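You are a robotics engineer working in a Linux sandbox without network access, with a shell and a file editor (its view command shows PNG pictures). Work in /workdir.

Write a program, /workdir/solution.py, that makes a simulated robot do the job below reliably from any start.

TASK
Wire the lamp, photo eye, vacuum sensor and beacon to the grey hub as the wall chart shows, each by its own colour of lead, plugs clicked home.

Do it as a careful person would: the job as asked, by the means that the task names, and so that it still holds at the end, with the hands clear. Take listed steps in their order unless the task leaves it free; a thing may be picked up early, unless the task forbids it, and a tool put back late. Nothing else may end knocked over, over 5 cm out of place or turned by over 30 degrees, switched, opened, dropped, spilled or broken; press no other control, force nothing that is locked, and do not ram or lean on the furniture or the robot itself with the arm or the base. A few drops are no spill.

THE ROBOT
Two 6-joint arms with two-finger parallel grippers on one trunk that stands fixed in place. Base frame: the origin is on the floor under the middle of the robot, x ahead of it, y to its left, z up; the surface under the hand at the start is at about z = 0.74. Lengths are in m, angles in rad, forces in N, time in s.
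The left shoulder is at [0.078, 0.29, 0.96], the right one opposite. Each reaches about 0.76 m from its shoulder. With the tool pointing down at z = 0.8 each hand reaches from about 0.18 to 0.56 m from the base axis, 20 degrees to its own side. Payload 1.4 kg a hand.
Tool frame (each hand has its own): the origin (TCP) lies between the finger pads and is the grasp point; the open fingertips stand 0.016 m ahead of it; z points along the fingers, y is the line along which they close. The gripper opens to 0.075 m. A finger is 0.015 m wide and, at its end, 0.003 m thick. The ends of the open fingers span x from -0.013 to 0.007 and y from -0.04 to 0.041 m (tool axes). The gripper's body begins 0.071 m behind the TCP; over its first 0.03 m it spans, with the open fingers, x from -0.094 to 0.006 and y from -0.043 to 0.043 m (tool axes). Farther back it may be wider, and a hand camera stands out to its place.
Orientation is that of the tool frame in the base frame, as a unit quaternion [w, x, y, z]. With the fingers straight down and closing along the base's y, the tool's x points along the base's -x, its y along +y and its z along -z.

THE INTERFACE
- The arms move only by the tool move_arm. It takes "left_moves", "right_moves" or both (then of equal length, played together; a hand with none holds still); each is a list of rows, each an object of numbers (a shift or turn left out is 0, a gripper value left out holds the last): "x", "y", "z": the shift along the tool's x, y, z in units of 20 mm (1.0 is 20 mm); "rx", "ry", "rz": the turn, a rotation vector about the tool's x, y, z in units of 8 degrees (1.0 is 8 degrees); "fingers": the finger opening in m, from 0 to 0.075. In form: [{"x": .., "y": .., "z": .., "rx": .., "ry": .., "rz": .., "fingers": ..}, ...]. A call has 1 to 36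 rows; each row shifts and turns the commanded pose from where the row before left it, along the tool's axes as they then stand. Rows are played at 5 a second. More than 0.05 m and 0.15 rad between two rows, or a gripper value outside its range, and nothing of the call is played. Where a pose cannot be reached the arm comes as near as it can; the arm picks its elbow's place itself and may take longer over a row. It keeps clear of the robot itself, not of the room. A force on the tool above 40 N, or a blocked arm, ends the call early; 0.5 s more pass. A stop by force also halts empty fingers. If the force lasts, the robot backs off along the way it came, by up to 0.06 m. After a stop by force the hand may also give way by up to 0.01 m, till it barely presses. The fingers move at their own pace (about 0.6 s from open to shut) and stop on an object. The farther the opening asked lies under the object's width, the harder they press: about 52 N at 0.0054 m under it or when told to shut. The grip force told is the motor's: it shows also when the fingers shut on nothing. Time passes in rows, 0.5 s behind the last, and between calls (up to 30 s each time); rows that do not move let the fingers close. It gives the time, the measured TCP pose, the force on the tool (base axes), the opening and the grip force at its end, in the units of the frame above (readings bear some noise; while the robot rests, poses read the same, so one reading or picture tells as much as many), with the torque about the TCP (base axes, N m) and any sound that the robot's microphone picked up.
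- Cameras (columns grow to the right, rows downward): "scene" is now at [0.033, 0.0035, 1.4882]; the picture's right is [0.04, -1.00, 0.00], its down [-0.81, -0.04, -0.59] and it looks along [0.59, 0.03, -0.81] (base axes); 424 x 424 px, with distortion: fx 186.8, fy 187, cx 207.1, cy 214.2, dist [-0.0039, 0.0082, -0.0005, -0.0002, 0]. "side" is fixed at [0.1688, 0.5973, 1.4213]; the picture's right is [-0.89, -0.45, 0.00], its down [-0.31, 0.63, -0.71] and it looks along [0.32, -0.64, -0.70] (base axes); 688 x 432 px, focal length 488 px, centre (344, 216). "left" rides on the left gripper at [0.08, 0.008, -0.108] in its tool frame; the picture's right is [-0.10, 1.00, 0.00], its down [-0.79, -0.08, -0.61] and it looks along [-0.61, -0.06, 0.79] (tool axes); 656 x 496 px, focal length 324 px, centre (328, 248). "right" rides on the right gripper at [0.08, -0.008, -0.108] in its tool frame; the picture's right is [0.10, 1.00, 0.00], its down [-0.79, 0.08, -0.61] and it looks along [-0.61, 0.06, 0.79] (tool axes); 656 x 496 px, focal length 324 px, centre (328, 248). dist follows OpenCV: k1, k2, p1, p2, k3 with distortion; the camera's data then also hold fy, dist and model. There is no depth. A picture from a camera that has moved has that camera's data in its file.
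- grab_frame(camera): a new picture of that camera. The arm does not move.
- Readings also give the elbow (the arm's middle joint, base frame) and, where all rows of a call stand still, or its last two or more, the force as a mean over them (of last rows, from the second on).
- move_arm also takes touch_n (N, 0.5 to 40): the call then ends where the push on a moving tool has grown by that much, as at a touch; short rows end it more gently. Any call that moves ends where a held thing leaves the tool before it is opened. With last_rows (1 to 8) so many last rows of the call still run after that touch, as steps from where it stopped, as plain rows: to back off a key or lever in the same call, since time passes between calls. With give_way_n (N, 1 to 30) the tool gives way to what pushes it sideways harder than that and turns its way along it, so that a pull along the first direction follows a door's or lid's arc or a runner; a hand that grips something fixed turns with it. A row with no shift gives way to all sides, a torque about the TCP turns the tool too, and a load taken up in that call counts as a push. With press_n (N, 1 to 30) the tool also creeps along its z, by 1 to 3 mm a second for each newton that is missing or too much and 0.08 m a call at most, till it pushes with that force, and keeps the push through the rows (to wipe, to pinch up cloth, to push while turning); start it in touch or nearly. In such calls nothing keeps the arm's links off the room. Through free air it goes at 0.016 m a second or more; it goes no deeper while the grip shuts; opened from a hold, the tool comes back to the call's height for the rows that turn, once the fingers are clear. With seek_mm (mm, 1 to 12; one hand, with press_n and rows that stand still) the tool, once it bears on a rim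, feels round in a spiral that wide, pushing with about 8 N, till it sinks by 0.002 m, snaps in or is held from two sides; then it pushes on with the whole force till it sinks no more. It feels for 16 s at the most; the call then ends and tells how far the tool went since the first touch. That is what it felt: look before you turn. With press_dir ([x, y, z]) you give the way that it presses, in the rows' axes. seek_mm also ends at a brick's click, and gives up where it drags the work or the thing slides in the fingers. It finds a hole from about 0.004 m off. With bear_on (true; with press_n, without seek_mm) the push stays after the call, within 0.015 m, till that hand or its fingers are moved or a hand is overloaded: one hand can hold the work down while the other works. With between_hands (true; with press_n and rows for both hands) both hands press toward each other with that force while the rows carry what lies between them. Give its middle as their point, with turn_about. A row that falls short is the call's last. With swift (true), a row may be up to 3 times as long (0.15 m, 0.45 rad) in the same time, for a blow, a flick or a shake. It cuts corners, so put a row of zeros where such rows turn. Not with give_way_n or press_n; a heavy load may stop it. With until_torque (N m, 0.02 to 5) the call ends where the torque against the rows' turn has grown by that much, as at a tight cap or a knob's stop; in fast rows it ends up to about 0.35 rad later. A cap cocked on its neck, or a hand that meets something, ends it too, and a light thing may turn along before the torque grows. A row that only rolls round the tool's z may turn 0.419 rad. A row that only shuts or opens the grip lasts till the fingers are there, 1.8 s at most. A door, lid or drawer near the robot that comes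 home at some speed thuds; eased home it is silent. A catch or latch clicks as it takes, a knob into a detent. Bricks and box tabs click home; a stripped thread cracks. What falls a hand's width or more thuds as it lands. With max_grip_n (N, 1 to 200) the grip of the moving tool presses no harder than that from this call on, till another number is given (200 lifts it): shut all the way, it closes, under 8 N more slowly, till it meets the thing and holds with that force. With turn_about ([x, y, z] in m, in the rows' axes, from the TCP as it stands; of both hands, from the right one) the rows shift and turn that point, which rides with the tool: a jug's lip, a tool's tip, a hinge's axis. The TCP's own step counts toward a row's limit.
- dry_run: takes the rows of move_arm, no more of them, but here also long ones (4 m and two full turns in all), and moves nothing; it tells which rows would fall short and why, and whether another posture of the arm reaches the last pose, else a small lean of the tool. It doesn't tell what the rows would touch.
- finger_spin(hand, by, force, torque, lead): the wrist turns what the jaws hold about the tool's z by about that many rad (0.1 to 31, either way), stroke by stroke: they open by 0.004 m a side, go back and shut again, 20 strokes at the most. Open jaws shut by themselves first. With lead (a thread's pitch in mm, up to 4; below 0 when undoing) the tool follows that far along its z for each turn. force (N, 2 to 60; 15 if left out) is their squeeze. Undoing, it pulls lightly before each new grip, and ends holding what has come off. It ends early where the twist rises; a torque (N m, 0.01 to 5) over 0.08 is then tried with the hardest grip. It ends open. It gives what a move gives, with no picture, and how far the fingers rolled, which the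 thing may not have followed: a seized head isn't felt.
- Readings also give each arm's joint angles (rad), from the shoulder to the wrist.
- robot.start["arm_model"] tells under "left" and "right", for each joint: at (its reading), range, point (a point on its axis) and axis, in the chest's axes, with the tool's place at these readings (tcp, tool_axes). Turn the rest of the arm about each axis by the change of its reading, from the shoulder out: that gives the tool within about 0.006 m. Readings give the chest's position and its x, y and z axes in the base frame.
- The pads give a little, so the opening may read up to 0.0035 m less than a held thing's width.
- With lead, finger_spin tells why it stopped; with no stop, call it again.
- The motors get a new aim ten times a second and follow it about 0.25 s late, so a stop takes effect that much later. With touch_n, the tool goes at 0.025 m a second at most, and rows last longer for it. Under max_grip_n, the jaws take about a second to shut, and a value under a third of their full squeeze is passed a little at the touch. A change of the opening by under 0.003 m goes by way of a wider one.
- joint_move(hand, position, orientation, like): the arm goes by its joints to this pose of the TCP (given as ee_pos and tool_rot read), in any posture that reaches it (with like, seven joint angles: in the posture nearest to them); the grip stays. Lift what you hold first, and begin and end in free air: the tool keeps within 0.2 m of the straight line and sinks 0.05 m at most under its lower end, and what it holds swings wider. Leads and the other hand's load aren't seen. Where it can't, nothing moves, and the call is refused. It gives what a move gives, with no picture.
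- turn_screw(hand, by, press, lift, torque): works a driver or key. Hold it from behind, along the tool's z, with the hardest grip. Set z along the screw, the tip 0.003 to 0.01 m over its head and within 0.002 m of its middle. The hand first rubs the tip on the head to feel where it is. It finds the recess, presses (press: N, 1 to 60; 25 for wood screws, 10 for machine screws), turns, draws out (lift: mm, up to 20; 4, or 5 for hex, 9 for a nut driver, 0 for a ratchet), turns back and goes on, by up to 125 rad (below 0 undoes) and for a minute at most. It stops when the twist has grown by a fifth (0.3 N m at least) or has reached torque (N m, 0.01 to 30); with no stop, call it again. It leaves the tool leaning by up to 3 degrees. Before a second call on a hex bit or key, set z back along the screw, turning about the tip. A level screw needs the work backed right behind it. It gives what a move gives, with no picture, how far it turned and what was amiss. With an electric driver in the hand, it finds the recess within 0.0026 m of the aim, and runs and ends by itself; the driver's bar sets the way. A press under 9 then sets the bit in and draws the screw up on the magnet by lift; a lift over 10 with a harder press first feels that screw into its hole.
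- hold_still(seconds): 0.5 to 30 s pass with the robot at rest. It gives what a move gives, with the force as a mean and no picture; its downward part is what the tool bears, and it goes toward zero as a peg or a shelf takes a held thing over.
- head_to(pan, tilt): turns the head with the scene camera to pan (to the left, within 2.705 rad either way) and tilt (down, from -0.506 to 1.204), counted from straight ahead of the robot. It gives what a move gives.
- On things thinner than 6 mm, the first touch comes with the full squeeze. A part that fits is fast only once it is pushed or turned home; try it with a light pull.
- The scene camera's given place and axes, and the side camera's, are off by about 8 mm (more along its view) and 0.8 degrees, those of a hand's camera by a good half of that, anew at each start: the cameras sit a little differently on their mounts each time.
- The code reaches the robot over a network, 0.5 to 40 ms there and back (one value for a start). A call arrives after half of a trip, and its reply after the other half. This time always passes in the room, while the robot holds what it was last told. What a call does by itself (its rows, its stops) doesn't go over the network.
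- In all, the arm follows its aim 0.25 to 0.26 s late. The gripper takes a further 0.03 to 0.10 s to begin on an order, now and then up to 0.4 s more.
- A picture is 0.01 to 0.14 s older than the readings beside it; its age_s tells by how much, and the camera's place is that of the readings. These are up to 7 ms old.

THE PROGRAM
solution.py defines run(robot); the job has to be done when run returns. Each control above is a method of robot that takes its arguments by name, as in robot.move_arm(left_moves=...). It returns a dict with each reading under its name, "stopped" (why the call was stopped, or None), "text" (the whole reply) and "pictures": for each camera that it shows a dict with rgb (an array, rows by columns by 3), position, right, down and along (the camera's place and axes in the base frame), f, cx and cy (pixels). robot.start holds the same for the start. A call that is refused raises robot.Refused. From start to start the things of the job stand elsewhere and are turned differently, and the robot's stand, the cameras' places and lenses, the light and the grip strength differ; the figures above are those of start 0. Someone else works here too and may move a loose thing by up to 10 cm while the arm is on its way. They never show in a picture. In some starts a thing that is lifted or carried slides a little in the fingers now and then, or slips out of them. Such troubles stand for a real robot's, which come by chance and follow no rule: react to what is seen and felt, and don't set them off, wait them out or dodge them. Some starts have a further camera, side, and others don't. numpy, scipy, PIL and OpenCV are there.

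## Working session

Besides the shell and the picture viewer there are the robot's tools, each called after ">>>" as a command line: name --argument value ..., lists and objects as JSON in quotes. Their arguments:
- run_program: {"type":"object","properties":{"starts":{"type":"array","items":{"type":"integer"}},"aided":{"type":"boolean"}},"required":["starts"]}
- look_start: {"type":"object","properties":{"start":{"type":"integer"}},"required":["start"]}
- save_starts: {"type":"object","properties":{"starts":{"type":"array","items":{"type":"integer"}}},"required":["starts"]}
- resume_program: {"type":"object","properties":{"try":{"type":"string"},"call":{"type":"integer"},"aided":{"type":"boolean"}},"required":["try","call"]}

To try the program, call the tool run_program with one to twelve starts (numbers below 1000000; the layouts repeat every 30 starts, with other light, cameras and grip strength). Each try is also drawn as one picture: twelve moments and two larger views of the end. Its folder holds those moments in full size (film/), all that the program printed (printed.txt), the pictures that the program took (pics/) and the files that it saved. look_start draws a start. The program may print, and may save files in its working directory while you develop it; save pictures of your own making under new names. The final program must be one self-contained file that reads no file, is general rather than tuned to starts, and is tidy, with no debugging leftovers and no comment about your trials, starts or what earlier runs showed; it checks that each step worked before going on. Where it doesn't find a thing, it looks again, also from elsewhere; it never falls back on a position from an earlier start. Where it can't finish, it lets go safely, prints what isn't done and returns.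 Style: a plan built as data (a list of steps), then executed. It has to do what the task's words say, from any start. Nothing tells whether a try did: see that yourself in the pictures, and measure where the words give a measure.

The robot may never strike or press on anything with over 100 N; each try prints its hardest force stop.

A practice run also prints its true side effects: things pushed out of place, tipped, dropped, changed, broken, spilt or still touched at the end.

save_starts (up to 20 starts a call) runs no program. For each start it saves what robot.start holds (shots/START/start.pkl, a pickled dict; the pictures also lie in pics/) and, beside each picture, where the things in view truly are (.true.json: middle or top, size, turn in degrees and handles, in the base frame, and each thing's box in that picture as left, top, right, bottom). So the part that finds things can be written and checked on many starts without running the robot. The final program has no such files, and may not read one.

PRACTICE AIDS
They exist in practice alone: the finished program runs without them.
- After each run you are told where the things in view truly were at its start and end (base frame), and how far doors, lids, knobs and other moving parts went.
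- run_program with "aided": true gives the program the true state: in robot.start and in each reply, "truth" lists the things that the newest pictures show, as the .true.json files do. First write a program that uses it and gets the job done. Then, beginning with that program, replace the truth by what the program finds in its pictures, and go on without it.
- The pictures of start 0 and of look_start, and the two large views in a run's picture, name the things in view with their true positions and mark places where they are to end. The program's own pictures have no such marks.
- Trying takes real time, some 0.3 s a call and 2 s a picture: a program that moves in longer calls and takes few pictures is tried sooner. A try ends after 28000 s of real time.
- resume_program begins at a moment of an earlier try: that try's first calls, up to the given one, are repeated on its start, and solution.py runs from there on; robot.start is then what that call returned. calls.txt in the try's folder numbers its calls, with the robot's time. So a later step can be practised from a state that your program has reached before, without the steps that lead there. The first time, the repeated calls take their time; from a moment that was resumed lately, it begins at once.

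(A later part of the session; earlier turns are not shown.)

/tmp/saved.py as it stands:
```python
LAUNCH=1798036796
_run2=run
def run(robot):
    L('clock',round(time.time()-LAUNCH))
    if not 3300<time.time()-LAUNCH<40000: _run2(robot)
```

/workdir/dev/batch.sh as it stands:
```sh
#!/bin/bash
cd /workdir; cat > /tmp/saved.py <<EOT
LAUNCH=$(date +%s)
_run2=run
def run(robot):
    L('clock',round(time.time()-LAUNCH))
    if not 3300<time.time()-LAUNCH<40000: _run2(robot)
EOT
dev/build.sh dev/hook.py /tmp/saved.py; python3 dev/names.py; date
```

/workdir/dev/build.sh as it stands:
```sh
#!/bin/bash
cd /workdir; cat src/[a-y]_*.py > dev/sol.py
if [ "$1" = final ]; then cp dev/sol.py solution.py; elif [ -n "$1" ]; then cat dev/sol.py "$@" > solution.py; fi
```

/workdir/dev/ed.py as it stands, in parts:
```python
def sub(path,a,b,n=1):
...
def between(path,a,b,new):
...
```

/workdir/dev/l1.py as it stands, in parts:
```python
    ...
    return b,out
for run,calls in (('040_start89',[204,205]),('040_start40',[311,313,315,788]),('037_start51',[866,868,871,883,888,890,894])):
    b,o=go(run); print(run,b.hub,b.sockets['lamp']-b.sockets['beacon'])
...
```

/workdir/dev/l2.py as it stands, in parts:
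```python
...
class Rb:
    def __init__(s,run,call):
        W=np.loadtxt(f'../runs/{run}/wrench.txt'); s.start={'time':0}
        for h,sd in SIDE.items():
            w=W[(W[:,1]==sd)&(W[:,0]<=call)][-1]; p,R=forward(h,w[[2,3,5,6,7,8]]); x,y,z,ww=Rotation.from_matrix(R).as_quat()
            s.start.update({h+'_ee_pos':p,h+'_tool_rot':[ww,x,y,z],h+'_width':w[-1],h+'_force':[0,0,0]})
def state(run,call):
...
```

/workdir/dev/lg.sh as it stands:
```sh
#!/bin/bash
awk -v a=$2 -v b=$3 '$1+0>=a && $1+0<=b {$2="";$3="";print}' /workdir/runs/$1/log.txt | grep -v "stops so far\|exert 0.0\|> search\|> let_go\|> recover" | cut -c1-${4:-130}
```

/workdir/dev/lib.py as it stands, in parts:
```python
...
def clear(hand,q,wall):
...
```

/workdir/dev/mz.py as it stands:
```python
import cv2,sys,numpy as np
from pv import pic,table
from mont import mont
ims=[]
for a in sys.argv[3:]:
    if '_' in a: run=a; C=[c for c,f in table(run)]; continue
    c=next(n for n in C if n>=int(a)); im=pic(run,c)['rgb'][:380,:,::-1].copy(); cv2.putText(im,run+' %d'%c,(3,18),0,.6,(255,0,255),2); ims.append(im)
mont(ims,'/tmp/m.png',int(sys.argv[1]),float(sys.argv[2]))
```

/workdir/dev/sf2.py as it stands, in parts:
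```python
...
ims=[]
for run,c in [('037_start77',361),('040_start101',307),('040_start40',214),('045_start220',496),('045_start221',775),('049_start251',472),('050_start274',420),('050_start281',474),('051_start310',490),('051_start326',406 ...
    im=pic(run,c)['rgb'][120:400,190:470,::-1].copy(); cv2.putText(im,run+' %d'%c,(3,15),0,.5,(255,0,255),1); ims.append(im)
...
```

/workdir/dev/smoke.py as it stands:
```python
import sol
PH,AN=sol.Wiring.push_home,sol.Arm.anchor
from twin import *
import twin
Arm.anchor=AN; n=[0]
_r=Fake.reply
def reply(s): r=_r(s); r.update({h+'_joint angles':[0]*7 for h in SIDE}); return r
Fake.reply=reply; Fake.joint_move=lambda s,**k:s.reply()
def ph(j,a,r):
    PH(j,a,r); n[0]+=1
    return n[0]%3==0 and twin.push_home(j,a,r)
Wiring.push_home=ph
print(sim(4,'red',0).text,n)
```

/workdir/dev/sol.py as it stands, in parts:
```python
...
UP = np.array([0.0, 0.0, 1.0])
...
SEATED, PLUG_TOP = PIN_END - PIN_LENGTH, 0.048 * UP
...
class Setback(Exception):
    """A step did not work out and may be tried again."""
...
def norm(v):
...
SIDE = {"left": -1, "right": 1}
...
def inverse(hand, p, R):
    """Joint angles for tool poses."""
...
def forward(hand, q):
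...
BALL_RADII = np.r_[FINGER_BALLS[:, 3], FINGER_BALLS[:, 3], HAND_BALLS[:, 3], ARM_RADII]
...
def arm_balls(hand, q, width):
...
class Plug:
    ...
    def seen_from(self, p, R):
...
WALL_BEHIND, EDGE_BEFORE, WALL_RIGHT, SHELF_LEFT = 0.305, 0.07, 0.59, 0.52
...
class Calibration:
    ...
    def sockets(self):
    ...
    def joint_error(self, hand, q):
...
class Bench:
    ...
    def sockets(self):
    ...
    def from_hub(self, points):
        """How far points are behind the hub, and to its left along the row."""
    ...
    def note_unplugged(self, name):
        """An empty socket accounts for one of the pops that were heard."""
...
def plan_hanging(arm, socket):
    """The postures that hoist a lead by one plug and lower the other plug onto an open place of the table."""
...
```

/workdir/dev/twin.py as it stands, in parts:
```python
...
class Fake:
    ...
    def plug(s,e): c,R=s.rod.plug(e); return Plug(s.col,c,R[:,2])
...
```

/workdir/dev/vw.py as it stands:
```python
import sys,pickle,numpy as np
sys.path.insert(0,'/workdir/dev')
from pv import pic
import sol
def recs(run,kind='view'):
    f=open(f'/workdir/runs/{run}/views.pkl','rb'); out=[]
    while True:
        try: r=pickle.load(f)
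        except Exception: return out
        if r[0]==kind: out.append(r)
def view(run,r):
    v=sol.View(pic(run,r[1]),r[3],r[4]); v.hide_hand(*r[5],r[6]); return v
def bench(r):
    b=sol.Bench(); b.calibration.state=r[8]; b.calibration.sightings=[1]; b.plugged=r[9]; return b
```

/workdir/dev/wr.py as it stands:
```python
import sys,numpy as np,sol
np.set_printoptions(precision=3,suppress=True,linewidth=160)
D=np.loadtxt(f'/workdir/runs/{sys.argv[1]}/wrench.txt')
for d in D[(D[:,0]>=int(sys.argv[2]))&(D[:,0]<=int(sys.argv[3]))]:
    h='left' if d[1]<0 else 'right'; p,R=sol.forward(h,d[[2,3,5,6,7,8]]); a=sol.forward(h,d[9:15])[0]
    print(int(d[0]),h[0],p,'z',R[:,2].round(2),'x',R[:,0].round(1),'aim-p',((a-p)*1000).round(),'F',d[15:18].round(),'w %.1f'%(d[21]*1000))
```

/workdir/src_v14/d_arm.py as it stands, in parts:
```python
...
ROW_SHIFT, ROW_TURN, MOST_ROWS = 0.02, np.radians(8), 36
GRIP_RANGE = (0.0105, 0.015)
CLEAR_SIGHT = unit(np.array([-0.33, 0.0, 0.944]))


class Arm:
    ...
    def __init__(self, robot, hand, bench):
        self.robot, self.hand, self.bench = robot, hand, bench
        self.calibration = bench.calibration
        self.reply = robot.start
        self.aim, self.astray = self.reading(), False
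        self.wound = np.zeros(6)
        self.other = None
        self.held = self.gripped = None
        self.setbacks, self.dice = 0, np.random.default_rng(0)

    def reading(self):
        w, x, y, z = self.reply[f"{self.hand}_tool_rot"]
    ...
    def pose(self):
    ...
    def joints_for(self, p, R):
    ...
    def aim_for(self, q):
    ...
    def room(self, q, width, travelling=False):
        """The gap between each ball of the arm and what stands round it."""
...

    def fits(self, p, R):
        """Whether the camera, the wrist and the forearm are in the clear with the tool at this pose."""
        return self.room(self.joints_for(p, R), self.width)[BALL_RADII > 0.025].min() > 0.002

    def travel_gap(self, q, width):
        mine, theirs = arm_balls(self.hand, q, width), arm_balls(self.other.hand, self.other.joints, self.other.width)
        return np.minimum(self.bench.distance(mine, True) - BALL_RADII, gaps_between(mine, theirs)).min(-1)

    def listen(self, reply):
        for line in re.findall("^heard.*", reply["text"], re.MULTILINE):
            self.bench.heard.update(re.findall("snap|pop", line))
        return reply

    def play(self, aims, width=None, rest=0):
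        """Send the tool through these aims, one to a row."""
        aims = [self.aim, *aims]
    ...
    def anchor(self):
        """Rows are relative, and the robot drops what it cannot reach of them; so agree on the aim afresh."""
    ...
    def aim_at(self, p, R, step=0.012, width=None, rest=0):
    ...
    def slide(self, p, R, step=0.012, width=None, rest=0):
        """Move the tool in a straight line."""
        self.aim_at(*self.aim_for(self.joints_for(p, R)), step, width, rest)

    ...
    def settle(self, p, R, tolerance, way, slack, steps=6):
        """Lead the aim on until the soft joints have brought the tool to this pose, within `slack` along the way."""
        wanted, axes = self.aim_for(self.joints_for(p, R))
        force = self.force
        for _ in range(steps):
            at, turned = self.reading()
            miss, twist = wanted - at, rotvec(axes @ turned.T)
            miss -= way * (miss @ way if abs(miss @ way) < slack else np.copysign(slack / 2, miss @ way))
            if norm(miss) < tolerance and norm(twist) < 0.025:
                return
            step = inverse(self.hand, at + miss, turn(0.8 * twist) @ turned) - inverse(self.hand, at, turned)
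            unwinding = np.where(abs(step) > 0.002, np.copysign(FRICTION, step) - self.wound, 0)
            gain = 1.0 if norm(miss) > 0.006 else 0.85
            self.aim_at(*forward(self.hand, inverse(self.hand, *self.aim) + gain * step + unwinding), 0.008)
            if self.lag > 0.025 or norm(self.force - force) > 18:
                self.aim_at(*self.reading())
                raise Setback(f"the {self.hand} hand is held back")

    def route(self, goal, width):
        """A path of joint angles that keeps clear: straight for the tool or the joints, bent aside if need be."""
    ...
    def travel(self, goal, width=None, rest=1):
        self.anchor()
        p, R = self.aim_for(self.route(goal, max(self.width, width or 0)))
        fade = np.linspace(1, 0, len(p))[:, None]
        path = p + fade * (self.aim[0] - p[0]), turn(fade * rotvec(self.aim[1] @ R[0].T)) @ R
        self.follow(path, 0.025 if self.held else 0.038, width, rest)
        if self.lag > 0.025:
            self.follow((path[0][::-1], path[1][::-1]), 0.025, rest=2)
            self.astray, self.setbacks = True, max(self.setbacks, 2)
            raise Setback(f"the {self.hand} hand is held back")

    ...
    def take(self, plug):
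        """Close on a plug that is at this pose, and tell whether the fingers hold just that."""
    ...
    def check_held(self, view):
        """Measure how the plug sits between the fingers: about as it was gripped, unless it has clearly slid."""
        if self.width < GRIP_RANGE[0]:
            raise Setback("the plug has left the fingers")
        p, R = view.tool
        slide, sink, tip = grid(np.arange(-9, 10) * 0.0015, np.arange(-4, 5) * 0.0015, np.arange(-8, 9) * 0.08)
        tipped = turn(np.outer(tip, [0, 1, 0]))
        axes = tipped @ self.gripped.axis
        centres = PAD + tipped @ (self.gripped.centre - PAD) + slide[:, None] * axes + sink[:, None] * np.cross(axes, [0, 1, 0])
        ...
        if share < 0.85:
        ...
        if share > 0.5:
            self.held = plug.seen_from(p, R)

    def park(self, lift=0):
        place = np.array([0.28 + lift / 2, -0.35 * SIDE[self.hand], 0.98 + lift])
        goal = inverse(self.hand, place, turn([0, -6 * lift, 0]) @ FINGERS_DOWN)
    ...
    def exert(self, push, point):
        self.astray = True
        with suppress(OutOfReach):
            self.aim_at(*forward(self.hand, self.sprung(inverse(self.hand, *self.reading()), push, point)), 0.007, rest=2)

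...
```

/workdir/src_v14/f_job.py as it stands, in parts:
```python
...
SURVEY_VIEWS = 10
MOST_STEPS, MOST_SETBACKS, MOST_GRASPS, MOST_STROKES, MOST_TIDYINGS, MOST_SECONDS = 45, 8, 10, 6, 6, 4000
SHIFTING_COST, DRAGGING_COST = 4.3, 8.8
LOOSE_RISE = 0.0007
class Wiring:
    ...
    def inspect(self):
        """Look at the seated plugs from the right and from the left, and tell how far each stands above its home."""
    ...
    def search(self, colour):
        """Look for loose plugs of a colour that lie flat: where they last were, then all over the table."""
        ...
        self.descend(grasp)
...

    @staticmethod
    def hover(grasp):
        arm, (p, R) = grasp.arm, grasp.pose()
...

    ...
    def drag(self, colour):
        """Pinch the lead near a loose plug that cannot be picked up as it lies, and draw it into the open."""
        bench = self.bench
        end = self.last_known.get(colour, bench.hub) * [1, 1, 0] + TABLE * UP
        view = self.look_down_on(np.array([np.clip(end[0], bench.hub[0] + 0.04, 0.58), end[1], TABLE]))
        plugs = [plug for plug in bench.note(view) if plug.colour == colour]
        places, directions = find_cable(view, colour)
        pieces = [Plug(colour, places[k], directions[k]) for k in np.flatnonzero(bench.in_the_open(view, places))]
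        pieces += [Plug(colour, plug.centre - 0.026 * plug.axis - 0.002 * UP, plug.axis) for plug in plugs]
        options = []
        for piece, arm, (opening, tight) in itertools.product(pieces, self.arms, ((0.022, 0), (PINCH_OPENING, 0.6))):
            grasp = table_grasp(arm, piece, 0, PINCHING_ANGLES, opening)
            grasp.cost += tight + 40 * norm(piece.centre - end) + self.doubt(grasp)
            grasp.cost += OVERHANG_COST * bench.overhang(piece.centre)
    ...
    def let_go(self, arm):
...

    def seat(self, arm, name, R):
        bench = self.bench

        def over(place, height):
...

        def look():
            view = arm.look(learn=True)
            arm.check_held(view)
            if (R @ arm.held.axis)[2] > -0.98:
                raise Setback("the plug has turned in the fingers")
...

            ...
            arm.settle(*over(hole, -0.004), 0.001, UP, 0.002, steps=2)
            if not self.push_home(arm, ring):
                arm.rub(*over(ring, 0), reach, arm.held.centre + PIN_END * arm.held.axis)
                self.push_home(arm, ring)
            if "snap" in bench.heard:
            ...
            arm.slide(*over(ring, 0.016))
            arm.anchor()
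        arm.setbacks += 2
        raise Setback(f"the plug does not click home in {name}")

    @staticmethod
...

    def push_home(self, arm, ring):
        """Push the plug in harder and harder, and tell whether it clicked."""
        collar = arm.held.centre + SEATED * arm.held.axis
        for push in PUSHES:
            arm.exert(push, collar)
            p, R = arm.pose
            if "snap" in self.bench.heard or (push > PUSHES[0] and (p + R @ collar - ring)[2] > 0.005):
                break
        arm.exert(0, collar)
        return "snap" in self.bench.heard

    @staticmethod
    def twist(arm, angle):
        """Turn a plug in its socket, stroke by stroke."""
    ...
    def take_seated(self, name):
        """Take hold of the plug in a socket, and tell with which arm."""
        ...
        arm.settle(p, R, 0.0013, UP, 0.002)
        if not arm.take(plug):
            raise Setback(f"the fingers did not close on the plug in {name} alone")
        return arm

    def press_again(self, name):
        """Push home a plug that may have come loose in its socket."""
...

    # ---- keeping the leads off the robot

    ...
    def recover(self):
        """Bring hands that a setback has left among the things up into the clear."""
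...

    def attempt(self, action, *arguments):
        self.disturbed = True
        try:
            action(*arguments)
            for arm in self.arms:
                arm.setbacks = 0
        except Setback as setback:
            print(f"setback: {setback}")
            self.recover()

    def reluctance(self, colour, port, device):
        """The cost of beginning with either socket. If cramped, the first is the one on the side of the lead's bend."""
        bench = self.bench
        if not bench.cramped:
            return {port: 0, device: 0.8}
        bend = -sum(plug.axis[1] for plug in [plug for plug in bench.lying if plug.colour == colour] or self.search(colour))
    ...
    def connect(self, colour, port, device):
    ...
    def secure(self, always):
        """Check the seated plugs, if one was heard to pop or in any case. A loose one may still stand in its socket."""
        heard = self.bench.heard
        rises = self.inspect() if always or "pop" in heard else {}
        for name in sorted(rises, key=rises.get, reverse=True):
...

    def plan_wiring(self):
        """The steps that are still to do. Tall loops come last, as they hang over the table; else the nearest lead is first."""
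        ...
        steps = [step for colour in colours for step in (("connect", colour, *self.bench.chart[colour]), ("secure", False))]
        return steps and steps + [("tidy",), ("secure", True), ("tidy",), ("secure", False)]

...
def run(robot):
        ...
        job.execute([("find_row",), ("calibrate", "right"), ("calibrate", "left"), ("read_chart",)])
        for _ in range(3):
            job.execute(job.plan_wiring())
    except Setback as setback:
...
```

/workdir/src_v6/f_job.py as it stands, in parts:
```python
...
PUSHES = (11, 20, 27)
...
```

View /tmp/m.png

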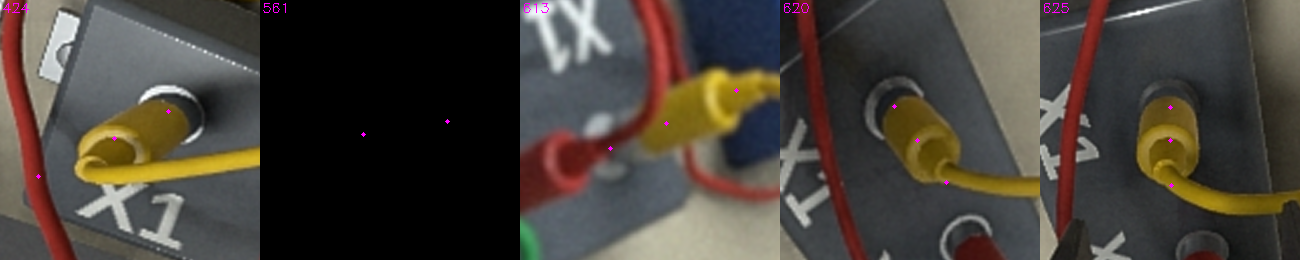

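```bash
cd /workdir; cat > dev/e.py <<'EOF'
from ed import *
# wall guard
sub('src/d_arm.py','''        self.setbacks, self.dice = 0, np.random.default_rng(0)
''','''        self.setbacks, self.dice = 0, np.random.default_rng(0)
        self.wall_gap = WALL_GAP
''')
sub('src/d_arm.py','''GRIP_RANGE = (0.0105, 0.015)
''','''GRIP_RANGE = (0.0105, 0.015)
WALL_GAP, BULKY = 0.011, BALL_RADII > 0.025
''')
between('src/d_arm.py','    def fits(','    def travel_gap','''    def fits(self, p, R):
        """Whether the camera, the wrist and the forearm are in the clear with the tool at this pose."""
        return self.room(self.joints_for(p, R), self.width)[BULKY].min() > 0.004

    def off_wall(self, q):
        """The posture, drawn toward the robot as far as it takes to keep the arm off the wall."""
        depths = self.bench.from_hub(arm_balls(self.hand, q, self.width))[:, 0] + BALL_RADII
        p, R = forward(self.hand, q)
        return inverse(self.hand, p - [max(depths[BULKY].max() + self.wall_gap - WALL_BEHIND, 0), 0, 0], R)

''')
sub('src/d_arm.py','''            self.bench.heard.update(re.findall("snap|pop", line))
        return reply
''','''            self.bench.heard.update(re.findall("snap|pop", line))
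        if "leant on" in reply["text"]:
            self.wall_gap = min(self.wall_gap + WALL_GAP, 3 * WALL_GAP)
        return reply
''')
sub('src/d_arm.py','''        self.aim_at(*self.aim_for(self.joints_for(p, R)), step, width, rest)''','''        self.aim_at(*self.aim_for(self.off_wall(self.joints_for(p, R))), step, width, rest)''')
sub('src/d_arm.py','''self.route(goal, max(''','''self.route(self.off_wall(goal), max(''')
sub('src/d_arm.py','''            if self.lag > 0.025 or norm(self.force - force) > 18:''','''            if self.lag > 0.025 or norm(self.force - force) > 18 or "leant on" in self.reply["text"]:''')
# a push that ends in a stop by force
sub('src/d_arm.py','''        self.astray = True
        with suppress(OutOfReach):
            self.aim_at(*forward''','''        self.astray = True
        with suppress(Setback):
            self.aim_at(*forward''')
sub('src/f_job.py','''            if not self.push_home(arm, ring):
                arm.rub''','''            self.push_home(arm, ring)
            if "snap" not in bench.heard:
                arm.rub''')
between('src/f_job.py','    def push_home(','    @staticmethod\n    def twist','''    def push_home(self, arm, ring):
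        """Push the plug in harder and harder till it clicks, jams or gives way; tell whether it has borne the hardest push."""
        collar = arm.held.centre + SEATED * arm.held.axis
        for push in PUSHES:
            arm.exert(push, collar)
            p, R = arm.pose
            off = p + R @ collar - ring
            if "snap" in self.bench.heard or norm(off[:2]) > 0.007 or (push > PUSHES[0] and off[2] > 0.005):
                break
        arm.exert(0, collar)
        return push == PUSHES[-1]

''')
sub('src/f_job.py','''        if not arm.take(plug):
            raise Setback(f"the fingers did not close on the plug in {name} alone")
''','''        if not arm.take(plug):
            if plug is not found and arm.width < 0.005:
                bench.note_unplugged(name)
            raise Setback(f"the fingers did not close on the plug in {name} alone")
''')
between('src/f_job.py','    def press_again(','    # ---- keeping the leads','''    def pull_out(self, arm, name):
        p, R = arm.pose
        arm.slide(p + 0.07 * UP, R, 0.008, rest=1)
        if arm.pose[0][2] < p[2] + 0.04:
            raise Setback(f"the plug does not come out of {name}")
        self.bench.note_unplugged(name)

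    def press_again(self, name):
        """Push home a plug that may have come loose in its socket. One that does not stand firm is seated anew."""
        bench = self.bench
        colour, pops, arm = bench.plugged[name], bench.heard["pop"], self.take_seated(name)
        firm = self.push_home(arm, bench.sockets[name]) and bench.heard["pop"] == pops
        if firm or "snap" in bench.heard:
            arm.held = None
            return self.let_go(arm)
        self.pull_out(arm, name)
        return self.connect(colour, *bench.chart[colour])

    def hang_out(self, name):
        """Unplug a lead whose other plug is not to be had, and lay it out afresh."""
        self.tried.clear()
        self.pull_out(arm := self.take_seated(name), name)
        for posture in plan_hanging(arm, self.bench.sockets[name]):
            arm.travel(posture, rest=6)

''')
between('src/f_job.py','    def attempt(','    def reluctance','''    def attempt(self, action, *arguments):
        """Do something, and tell whether it went without a setback."""
        self.disturbed = True
        try:
            action(*arguments)
        except Setback as setback:
            print(f"setback: {setback}")
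            self.recover()
            return False
        for arm in self.arms:
            arm.setbacks = 0
        return True

''')
sub('src/f_job.py','''        if not bench.cramped:
            return {port: 0''','''        if not bench.cramped or self.holder or colour in bench.plugged.values():
            return {port: 0''')
between('src/f_job.py','        heard = self.bench.heard\n        rises','    def plan_wiring','''        bench = self.bench
        rises = self.inspect() if always or "pop" in bench.heard else {}
        pops = bench.heard.pop("pop", 0)
        for name in sorted(rises, key=rises.get, reverse=True):
            if rises[name] > LOOSE_RISE or pops > 0:
                del bench.heard["snap"]
                if not any(name not in bench.plugged or self.attempt(self.press_again, name) for _ in range(3)):
                    print(f"not done: the plug in {name} may be loose")
                pops -= bench.heard["snap"]

''')
sub('src/f_job.py','''        return steps and steps + [("tidy",), ("secure", True), ("tidy",), ("secure", False)]''','''        return steps + [("tidy",), ("secure", bool(steps)), ("tidy",), ("secure", False)]''')
sub('src/f_job.py','for _ in range(3):\n            job.execute','for _ in range(MOST_ROUNDS):\n            job.execute')
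sub('src/f_job.py','''MOST_STEPS, MOST_SETBACKS, MOST_GRASPS, MOST_STROKES, MOST_TIDYINGS, MOST_SECONDS = 45, 8, 10, 6, 6, 4000
''','''MOST_ROUNDS, MOST_STEPS, MOST_SECONDS = 4, 45, 4000
MOST_SETBACKS, MOST_GRASPS, MOST_STROKES, MOST_TIDYINGS = 8, 10, 6, 6
''')
EOF
cd dev; python3 e.py; cd ..; dev/build.sh; python3 dev/names.py; cd dev; python3 smoke.py; cat > t.py <<'EOF'
from l2 import *
import glob,re
np.set_printoptions(precision=3,suppress=True,linewidth=200)
for run,c,h in (('040_start40',311,'right'),('040_start40',788,'right'),('040_start89',205,'right'),('050_start277',245,'left'),('037_start51',868,'right'),('056_start371',872,'left')):
    try:
        job=state(run,c); a=job.arm(h); q=a.joints; d=job.bench.from_hub(arm_balls(h,q,.03))[:,0]+BALL_RADII
        print(run,c,a.pose[0],'wall gap',round(1000*(WALL_BEHIND-d.max())),'shift',forward(h,a.off_wall(q))[0]-forward(h,q)[0])
    except Exception as e: print(run,repr(e))
for d in sorted(glob.glob('../runs/05[0156]_*')):
    run=d.split('/')[-1]; b=state(run,9999).bench; W=np.loadtxt(d+'/wrench.txt'); o=[]
    for h,sd in SIDE.items():
        w=W[W[:,1]==sd]; q=w[:,[2,3,5,6,7,8]]; q=q+b.calibration.joint_error(h,q)
        g=WALL_BEHIND-(b.from_hub(arm_balls(h,q,.03))[...,0]+BALL_RADII)[:,BULKY].max(1)
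        if g.min()<.011: o.append('%s %d:%.0f (%d)'%(h,w[g.argmin(),0],1000*g.min(),(g<.011).sum()))
    if o: print(run,*o)
n=0
for f in glob.glob('../runs/05[0156]_*/log.txt'):
    L=open(f).read().split('\n')
    for i,l in enumerate(L):
        if m:=re.search(r'exert -(11|20).*pin \[(.*?)\]',l):
            n+=1; p=np.array(m[2].split(),float)
            if norm(p[:2])>6: print(f[8:20],l.split()[0],m[1],p,'SNAP' if any('snap' in x for x in L[i-1:i+3]) else '')
print(n)
EOF
python3 t.py
```

```text
2087 lines; longest 130
 4 red    p0 x 0.269 0l>lamp   a -1  97>  70 c 70 | 1l>X2     a  1 101> 244 c235 S 174| apex   3 z   3 near  -2 gap  93 n87  [6]
040_start40 311 [ 0.433 -0.339  0.926] wall gap 270 shift [ 0.  0. -0.]
040_start40 788 [ 0.451 -0.305  0.884] wall gap 226 shift [-0.  0.  0.]
040_start89 205 [ 0.365 -0.123  0.951] wall gap -6 shift [-0.017 -0.     0.   ]
050_start277 245 [0.454 0.119 0.78 ] wall gap -5 shift [-0.016  0.    -0.   ]
037_start51 868 [ 0.488 -0.431  0.909] wall gap 61 shift [-0.  0.  0.]
056_start371 872 [0.353 0.051 0.788] wall gap -5 shift [-0.016  0.    -0.   ]
050_start270 left 230:7 (7)
050_start277 left 247:-6 (9)
055_start346 left 264:10 (1)
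055_start359 right 314:9 (1)
056_start371 left 874:-10 (13) right 348:11 (1)
051_start303 528 20 [2.1 5.7 7.6] 
056_start368 631 11 [ 1.5  8.6 -2.8] 
056_start368 632 20 [ 1.3 15.6 -5.3] 
056_start370 348 11 [8.2 0.2 8. ] 
056_start370 349 20 [ 7.8 -0.2  7.7] 
051_start324 154 20 [-7.3 -1.6 -4. ] SNAP
050_start270 594 11 [-0.7  6.1  6.6] 
050_start270 595 20 [-1.6  5.8  5.6] 
056_start365 648 11 [-4.4 -6.9  6.1] 
056_start365 649 20 [-9.  -9.3 -0.9] 
056_start365 671 11 [ -9.   13.8 -10. ] 
056_start365 672 20 [-11.2  16.1 -13.7] 
056_start365 677 11 [ -5.5   9.2 -13.2] 
056_start365 678 20 [ -5.6  10.1 -13.8] 
056_start365 698 11 [-10.1  14.  -11.7] 
056_start365 699 20 [-11.7  14.2 -14. ] 
056_start365 704 11 [ -5.4   9.2 -13.2] 
056_start365 705 20 [ -6.   10.3 -14. ] 
051_start310 497 11 [3.  5.6 5. ] 
051_start310 503 11 [0.8 8.7 5.2] 
051_start310 504 20 [-0.4  8.8  2.4] 
051_start310 516 11 [5.4 5.3 4.9] 
051_start310 517 20 [3.9 5.  1.9] 
051_start310 522 11 [-1.3 10.7  5. ] 
051_start310 523 20 [-2.6 10.2  2.4] 
051_start310 542 11 [-2.  10.7  5. ] 
051_start310 543 20 [-3.2 10.6  2.5] 
957
```

```bash
cd /workdir; dev/lg.sh 056_start365 380 407 150; dev/lg.sh 056_start365 634 672 130 | grep -v SLID; cd dev; python3 wr.py 056_start365 396 405; python3 mz.py 4 0.5 056_start365 386 388 390 406 638 642 664 692
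```

```text
382   grip right w 12.9 F [ 1.6 0.7 -0.1] at [ 0.389 -0.017 0.933] z [ 0.26 0.87 -0.41]
385   > seat right eye .
389   fit share 1.00 moved [-0.3 1. -0.9]
389   held right a 14.6 s -3.8 off 1.3 w 12.9
392   fit share 0.86 moved [-0.1 0.5 -0.4]
392   held right a 14.7 s -3.3 off 0.8 w 12.9
397   TEXT ['heard: snap']
397   exert -11.0 F [-0. -0.2 8.3] pin [-0.7 -1.7 0.1] tilt 0.3
401   > connect blue X4 vacuum
401   > pick blue {'vacuum': 0, 'X4': 5}
402   anchor right lag 10.4 moved [-1.1 0.2 -0.8]
404   seen bb [ 0.427 -0.039 0.744] yaw 110 oh 0.0 [ 0.389 -0.053 0.744] yaw 110 oh 0.0
405   TEXT ['heard: pop, pop']
407   fit share 1.00 moved [-0.9 1.6 0.4]
407   grasp left cost 1.0 s 17.5 open 27 a 111 roll 0 [ 0.426 -0.037 0.745] oh 0.0
634   fit share 0.24 moved [-1.8 -2.8 -1.2]
634   held left a -0.2 s -1.8 off -0.1 w 12.9
636   fit share 0.28 moved [ 0.1 -0.9 -2.4]
636   held left a -0.2 s -1.8 off -0.1 w 12.9
639   fit share 0.22 moved [ 0.4 -0.8 -2.2]
639   held left a -0.2 s -1.8 off -0.1 w 12.9
648   exert -11.0 F [-0.8 -1.2 9.2] pin [-4.4 -6.9 6.1] tilt 2.4
649   exert -20.0 F [-1.8 -1.9 15.5] pin [-9. -9.3 -0.9] tilt 3.3
650   exert -27.0 F [-1.1 -3.1 16.5] pin [-13.4 -13.1 -13.4] tilt 4.4
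653   rub F [-2.4 1.7 2.7] pin [ -1.6 -1. -13.1]
654   exert -11.0 F [-0.2 -0.2 11.2] pin [ -0.8 -0.4 -13.6] tilt 1.1
655   exert -20.0 F [-0.6 1.2 20.9] pin [ -1.6 -0. -14.4] tilt 1.3
656   exert -27.0 F [ 0.2 1.1 27. ] pin [ -4.7 2.8 -17.6] tilt 1.3
659   anchor left lag 7.2 moved [-0.2 0.5 -0.3]
659   > wipe left 0.0
667   fit share 0.38 moved [2.7 5.7 3.5]
667   held left a -0.2 s -1.8 off -0.1 w 12.9
671   exert -11.0 F [-0. -0.2 1.2] pin [ -9. 13.8 -10. ] tilt 3.2
672   exert -20.0 F [-0.1 0.7 17.6] pin [-11.2 16.1 -13.7] tilt 3.7
396 r [0.271 0.157 0.827] z [-0.05  0.27 -0.96] x [ 0.3 -0.9 -0.3] aim-p [ -1.   1. -13.] F [1. 1. 4.] w 12.9
397 r [0.271 0.155 0.82 ] z [-0.05  0.26 -0.96] x [ 0.3 -0.9 -0.3] aim-p [-11. -23. -37.] F [-0. -0.  8.] w 12.9
398 r [0.272 0.156 0.822] z [-0.04  0.27 -0.96] x [ 0.3 -0.9 -0.3] aim-p [-0. -1. -1.] F [2. 3. 2.] w 12.9
399 r [0.272 0.156 0.822] z [-0.04  0.27 -0.96] x [ 0.3 -0.9 -0.3] aim-p [-1. -1. -1.] F [-0. -1.  0.] w 29.9
400 r [0.271 0.148 0.839] z [-0.05  0.26 -0.96] x [ 0.3 -0.9 -0.3] aim-p [1. 1. 7.] F [ 0.  1. -0.] w 29.9
401 r [0.27  0.145 0.886] z [-0.05  0.25 -0.97] x [ 0.3 -0.9 -0.3] aim-p [1. 4. 9.] F [-2. -2. -1.] w 29.9
403 r [ 0.357 -0.012  0.879] z [ 0.17 -0.28 -0.95] x [ 0.5 -0.8  0.3] aim-p [ 3. -1.  4.] F [1. 3. 0.] w 74.8
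405 r [ 0.282 -0.35   0.977] z [-0.01 -0.01 -1.  ] x [-1. -0.  0.] aim-p [1. 2. 5.] F [ 0.  1. -1.] w 74.8
```

View /tmp/m.png

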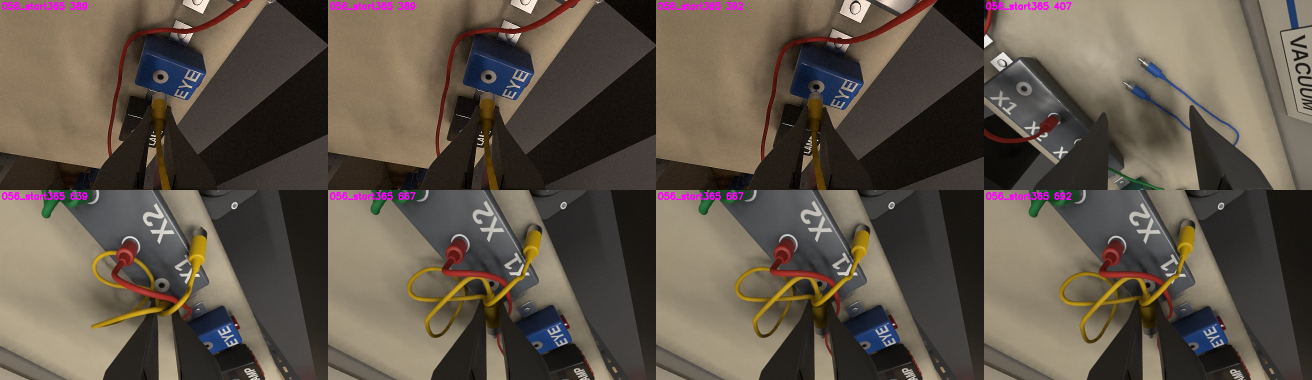

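```bash
cd /workdir/dev; cat > t.py <<'EOF'
import glob,re
n=0; out=[]
for f in sorted(glob.glob('../runs/04[259]_*/log.txt')+glob.glob('../runs/05[0156]_*/log.txt')):
    cur=None
    for l in open(f):
        if re.search(r'> (seat|pick|let_go|recover|put_down|connect)',l) and cur:
            n+=1
            if cur['s'] and max(cur['s'])<.5: out.append('%s %s max %.2f n%d ex%d %s'%(f[8:20],cur['c'],max(cur['s']),len(cur['s']),cur['e'],'OK' if cur['ok'] else 'FAIL'))
            cur=None
        if '> seat' in l: cur=dict(c=l.split()[0],s=[],e=0,ok=False)
        if cur:
            if (m:=re.search(r'fit share ([\d.]+)',l)) and not cur['e']: cur['s'].append(float(m[1]))
            if 'exert -11' in l: cur['e']+=1
            if 'snap' in l: cur['ok']=True
print(n); print('\n'.join(out))
EOF
python3 t.py; cat mkres.py; cat resume.py | cut -c1-200 | head -30
```

```text
702
049_start251 1026 max 0.44 n2 ex0 FAIL
056_start365 630 max 0.41 n6 ex6 FAIL
from vw import *
run,call=sys.argv[1],int(sys.argv[2]); R=[r for r in recs(run) if r[1]<=call]; M={}
for r in R:
    c=bench(r).calibration; car=r[5][1]@sol.turn(c.state[c.PART[r[2]]][15:]); M[r[2]]=((car.T@(r[3]-r[5][0])).tolist(),(car.T@r[4]).tolist())
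open('/tmp/saved.py','w').write('\nSAVED=%r\n'%dict(state=R[-1][8].tolist(),mounts=M,plugged=R[-1][9])+'def PLAN(job): '+sys.argv[3]+'\n')


# ======== dev resume
def restore(robot):
    job=Wiring(robot); c=job.bench.calibration
    c.state=np.array(SAVED['state']); c.prior=c.state.copy(); c.spread=np.eye(len(c.state))*1e-7; c.prior_weight=np.linalg.inv(c.spread)
    c.mounts={h:(np.array(a),np.array(b)) for h,(a,b) in SAVED['mounts'].items()}
    q=inverse('left',np.array([.3,.1,.95]),FINGERS_DOWN); c.sightings=[('left',q,324,[4,5],c.predict('left',q,324)[0][4:6])]
    Arm.sighting_count=lambda s:10
    job.bench.plugged=dict(SAVED['plugged']); job.bench.chart={'red':('X2','lamp'),'yellow':('X1','eye'),'green':('X3','beacon'),'blue':('X4','vacuum')}
    return job
def _run(robot):
    job=restore(robot); PLAN(job)
```

```bash
cd /workdir; cat > dev/e.py <<'EOF'
from ed import *
sub('src/d_arm.py','''        """Measure how the plug sits between the fingers: about as it was gripped, unless it has clearly slid."""''','''        """Tell whether the plug shows between the fingers, and measure how it sits: as gripped, unless it has clearly slid."""''')
sub('src/d_arm.py','''            self.held = plug.seen_from(p, R)

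''','''            self.held = plug.seen_from(p, R)
        return share > 0.5

''')
sub('src/f_job.py','''    def seat(self, arm, name, R):
        bench = self.bench
''','''    def seat(self, arm, name, R):
        bench, seen = self.bench, []
''')
sub('src/f_job.py','''            arm.check_held(view)
            if (R''','''            seen.append(arm.check_held(view))
            if (R''')
sub('src/f_job.py','''            arm.anchor()
        arm.setbacks += 2''','''            arm.anchor()
            if not any(seen):
                break
        arm.setbacks += 2''')
EOF
cd dev; python3 e.py; cd ..; dev/build.sh; python3 dev/names.py; cd dev; python3 smoke.py; python3 mkres.py 056_start368 622 "job.attempt(job.press_again,'X1'); job.execute([('secure',True)]); job.execute(job.plan_wiring()); job.stand_clear()"; cd ..; dev/build.sh dev/hook.py dev/resume.py /tmp/saved.py
```

```text
2090 lines; longest 130
 4 red    p0 x 0.269 0l>lamp   a -0  97>  70 c 70 | 1r>X2     a -0 152> 270 c255 S 200| apex   0 z   1 near  -3 gap  83 n130 the plug does not click home in lamp;the plug does not click home in X2; [6]
```

>>> resume_program --try "056_start368" --call 622

```text
start 368: the program ran to its end; ended at 1054 s after 142 calls; force stops 0; side effects: none; picture: runs/057_start368/film.png
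truly, at the start (base frame, m): yellow lead middle [0.414, -0.279, 0.742]; yellow plug middle [0.43, -0.145, 0.747], turned -14.0 degrees; yellow plug middle [0.388, -0.147, 0.747], turned -100.0 degrees; red lead middle [0.452, 0.164, 0.742]; red plug middle [0.43, 0.03, 0.747], turned 129.0 degrees; red plug middle [0.39, 0.044, 0.747], turned 11.0 degrees; green lead middle [0.515, 0.113, 0.742]; green plug middle [0.534, -0.02, 0.747], turned 172.0 degrees; green plug middle [0.493, -0.02, 0.747], turned 21.0 degrees; blue lead middle [0.513, -0.234, 0.742]; blue plug middle [0.54, -0.101, 0.747], turned -15.0 degrees; blue plug middle [0.498, -0.099, 0.747], turned -172.0 degrees
truly, at the end (base frame, m): yellow lead middle [0.372, 0.064, 0.807]; yellow plug middle [0.325, 0.045, 0.788], turned 14.0 degrees; yellow plug middle [0.325, 0.154, 0.797], turned -135.0 degrees; red lead middle [0.352, 0.134, 0.796]; red plug middle [0.325, -0.004, 0.789], turned 96.0 degrees; red plug middle [0.325, 0.27, 0.796], turned -104.0 degrees; green lead middle [0.343, -0.198, 0.795]; green plug middle [0.325, -0.338, 0.786], turned 110.0 degrees; green plug middle [0.324, -0.055, 0.788], turned -107.0 degrees; blue lead middle [0.378, -0.18, 0.789]; blue plug middle [0.324, -0.105, 0.789], turned -137.0 degrees; blue plug middle [0.325, -0.22, 0.792], turned 127.0 degrees
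```

```bash
cd /workdir; python3 dev/sm.py '057_*'; dev/lg.sh 057_start368 0 45 150 | grep -v -e SLID -e " rise " | head -60
```

```text
057_start368 REPRESS. <9 heard: pop> 
  9 yellow: SlX1.. !33:[plug does not click home in X1] DOWN Pr-90 H SlX1.* I REPRESS. REPRESS. T T 
  END 142 calls 1054s real 1404s missing [] 
0   > press_again X1
3   fit share 0.82 moved [-0.9 0.3 -3.2]
6   grip left w 13.9 F [0.8 0.5 1.2] at [0.329 0.041 0.804] z [ 0.01 0.03 -1. ]
7   exert -11.0 F [-0.4 0.6 10. ] pin [ 1.7 9.1 -1.2] tilt 1.4
9   TEXT ['heard: pop']
9   > connect yellow X1 eye
9   > seat left X1 .
10   anchor left lag 10.2 moved [-0.2 -0.2 -0.3]
14   fit share 0.47 moved [-0.9 -2.1 1.8]
14   held left a -0.9 s -4.2 off 0.2 w 12.9
16   fit share 0.41 moved [-1. -1.9 2.2]
16   held left a -0.9 s -4.2 off 0.2 w 12.9
22   exert -11.0 F [ 0. -0.2 9. ] pin [-1.3 -0.1 4.3] tilt 0.4
23   exert -20.0 F [ 0.1 -0. 18.3] pin [-1.6 0.7 3.3] tilt 0.5
24   exert -27.0 F [-0.3 0.4 25.6] pin [-2.1 5.1 0.5] tilt 1.2
27   rub F [-1.8 2.6 3.7] pin [-2.6 2.7 1.9]
28   exert -11.0 F [-0.1 0.7 10. ] pin [-3. 3. 1.6] tilt 0.4
29   exert -20.0 F [-0.6 0.4 18.2] pin [-3.5 3.4 0.9] tilt 0.5
30   exert -27.0 F [ 1. 1.1 22.9] pin [-3.5 9.1 -6.4] tilt 1.8
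33   anchor left lag 8.8 moved [ 0.2 -0.2 -0.4]
setback:   does not click home in X1
34   > put_down left {'X1': 0}
39   > pick yellow {'X1': 0}
41   seen y [ 0.412 -0.074 0.745] yaw -7 oh 0.0
41   grasp right cost 1.2 s 17.5 open 27 a -90 roll 0 [ 0.412 -0.074 0.745] oh 0.0
45   fit share 0.90 moved [ 1.5 1. -5. ]
[   75.2 25. -25. -75.1 -190. -307.5]
[   -0.3 0. -0. 0.1 4.3 -1. ]]
```

```bash
cd /workdir; grep -n -e check_held -e push_home -e snap dev/smoke.py dev/*sim*.py dev/mock*.py 2>/dev/null | cut -c1-200 | head; sed -i "s/>2100/>2400/" dev/hook.py; rm -rf src_v15; cp -r src src_v15; dev/batch.sh
```

```text
dev/smoke.py:2:PH,AN=sol.Wiring.push_home,sol.Arm.anchor
dev/smoke.py:11:    return n[0]%3==0 and twin.push_home(j,a,r)
dev/smoke.py:12:Wiring.push_home=ph
2090 lines; longest 130
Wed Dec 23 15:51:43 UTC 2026
```

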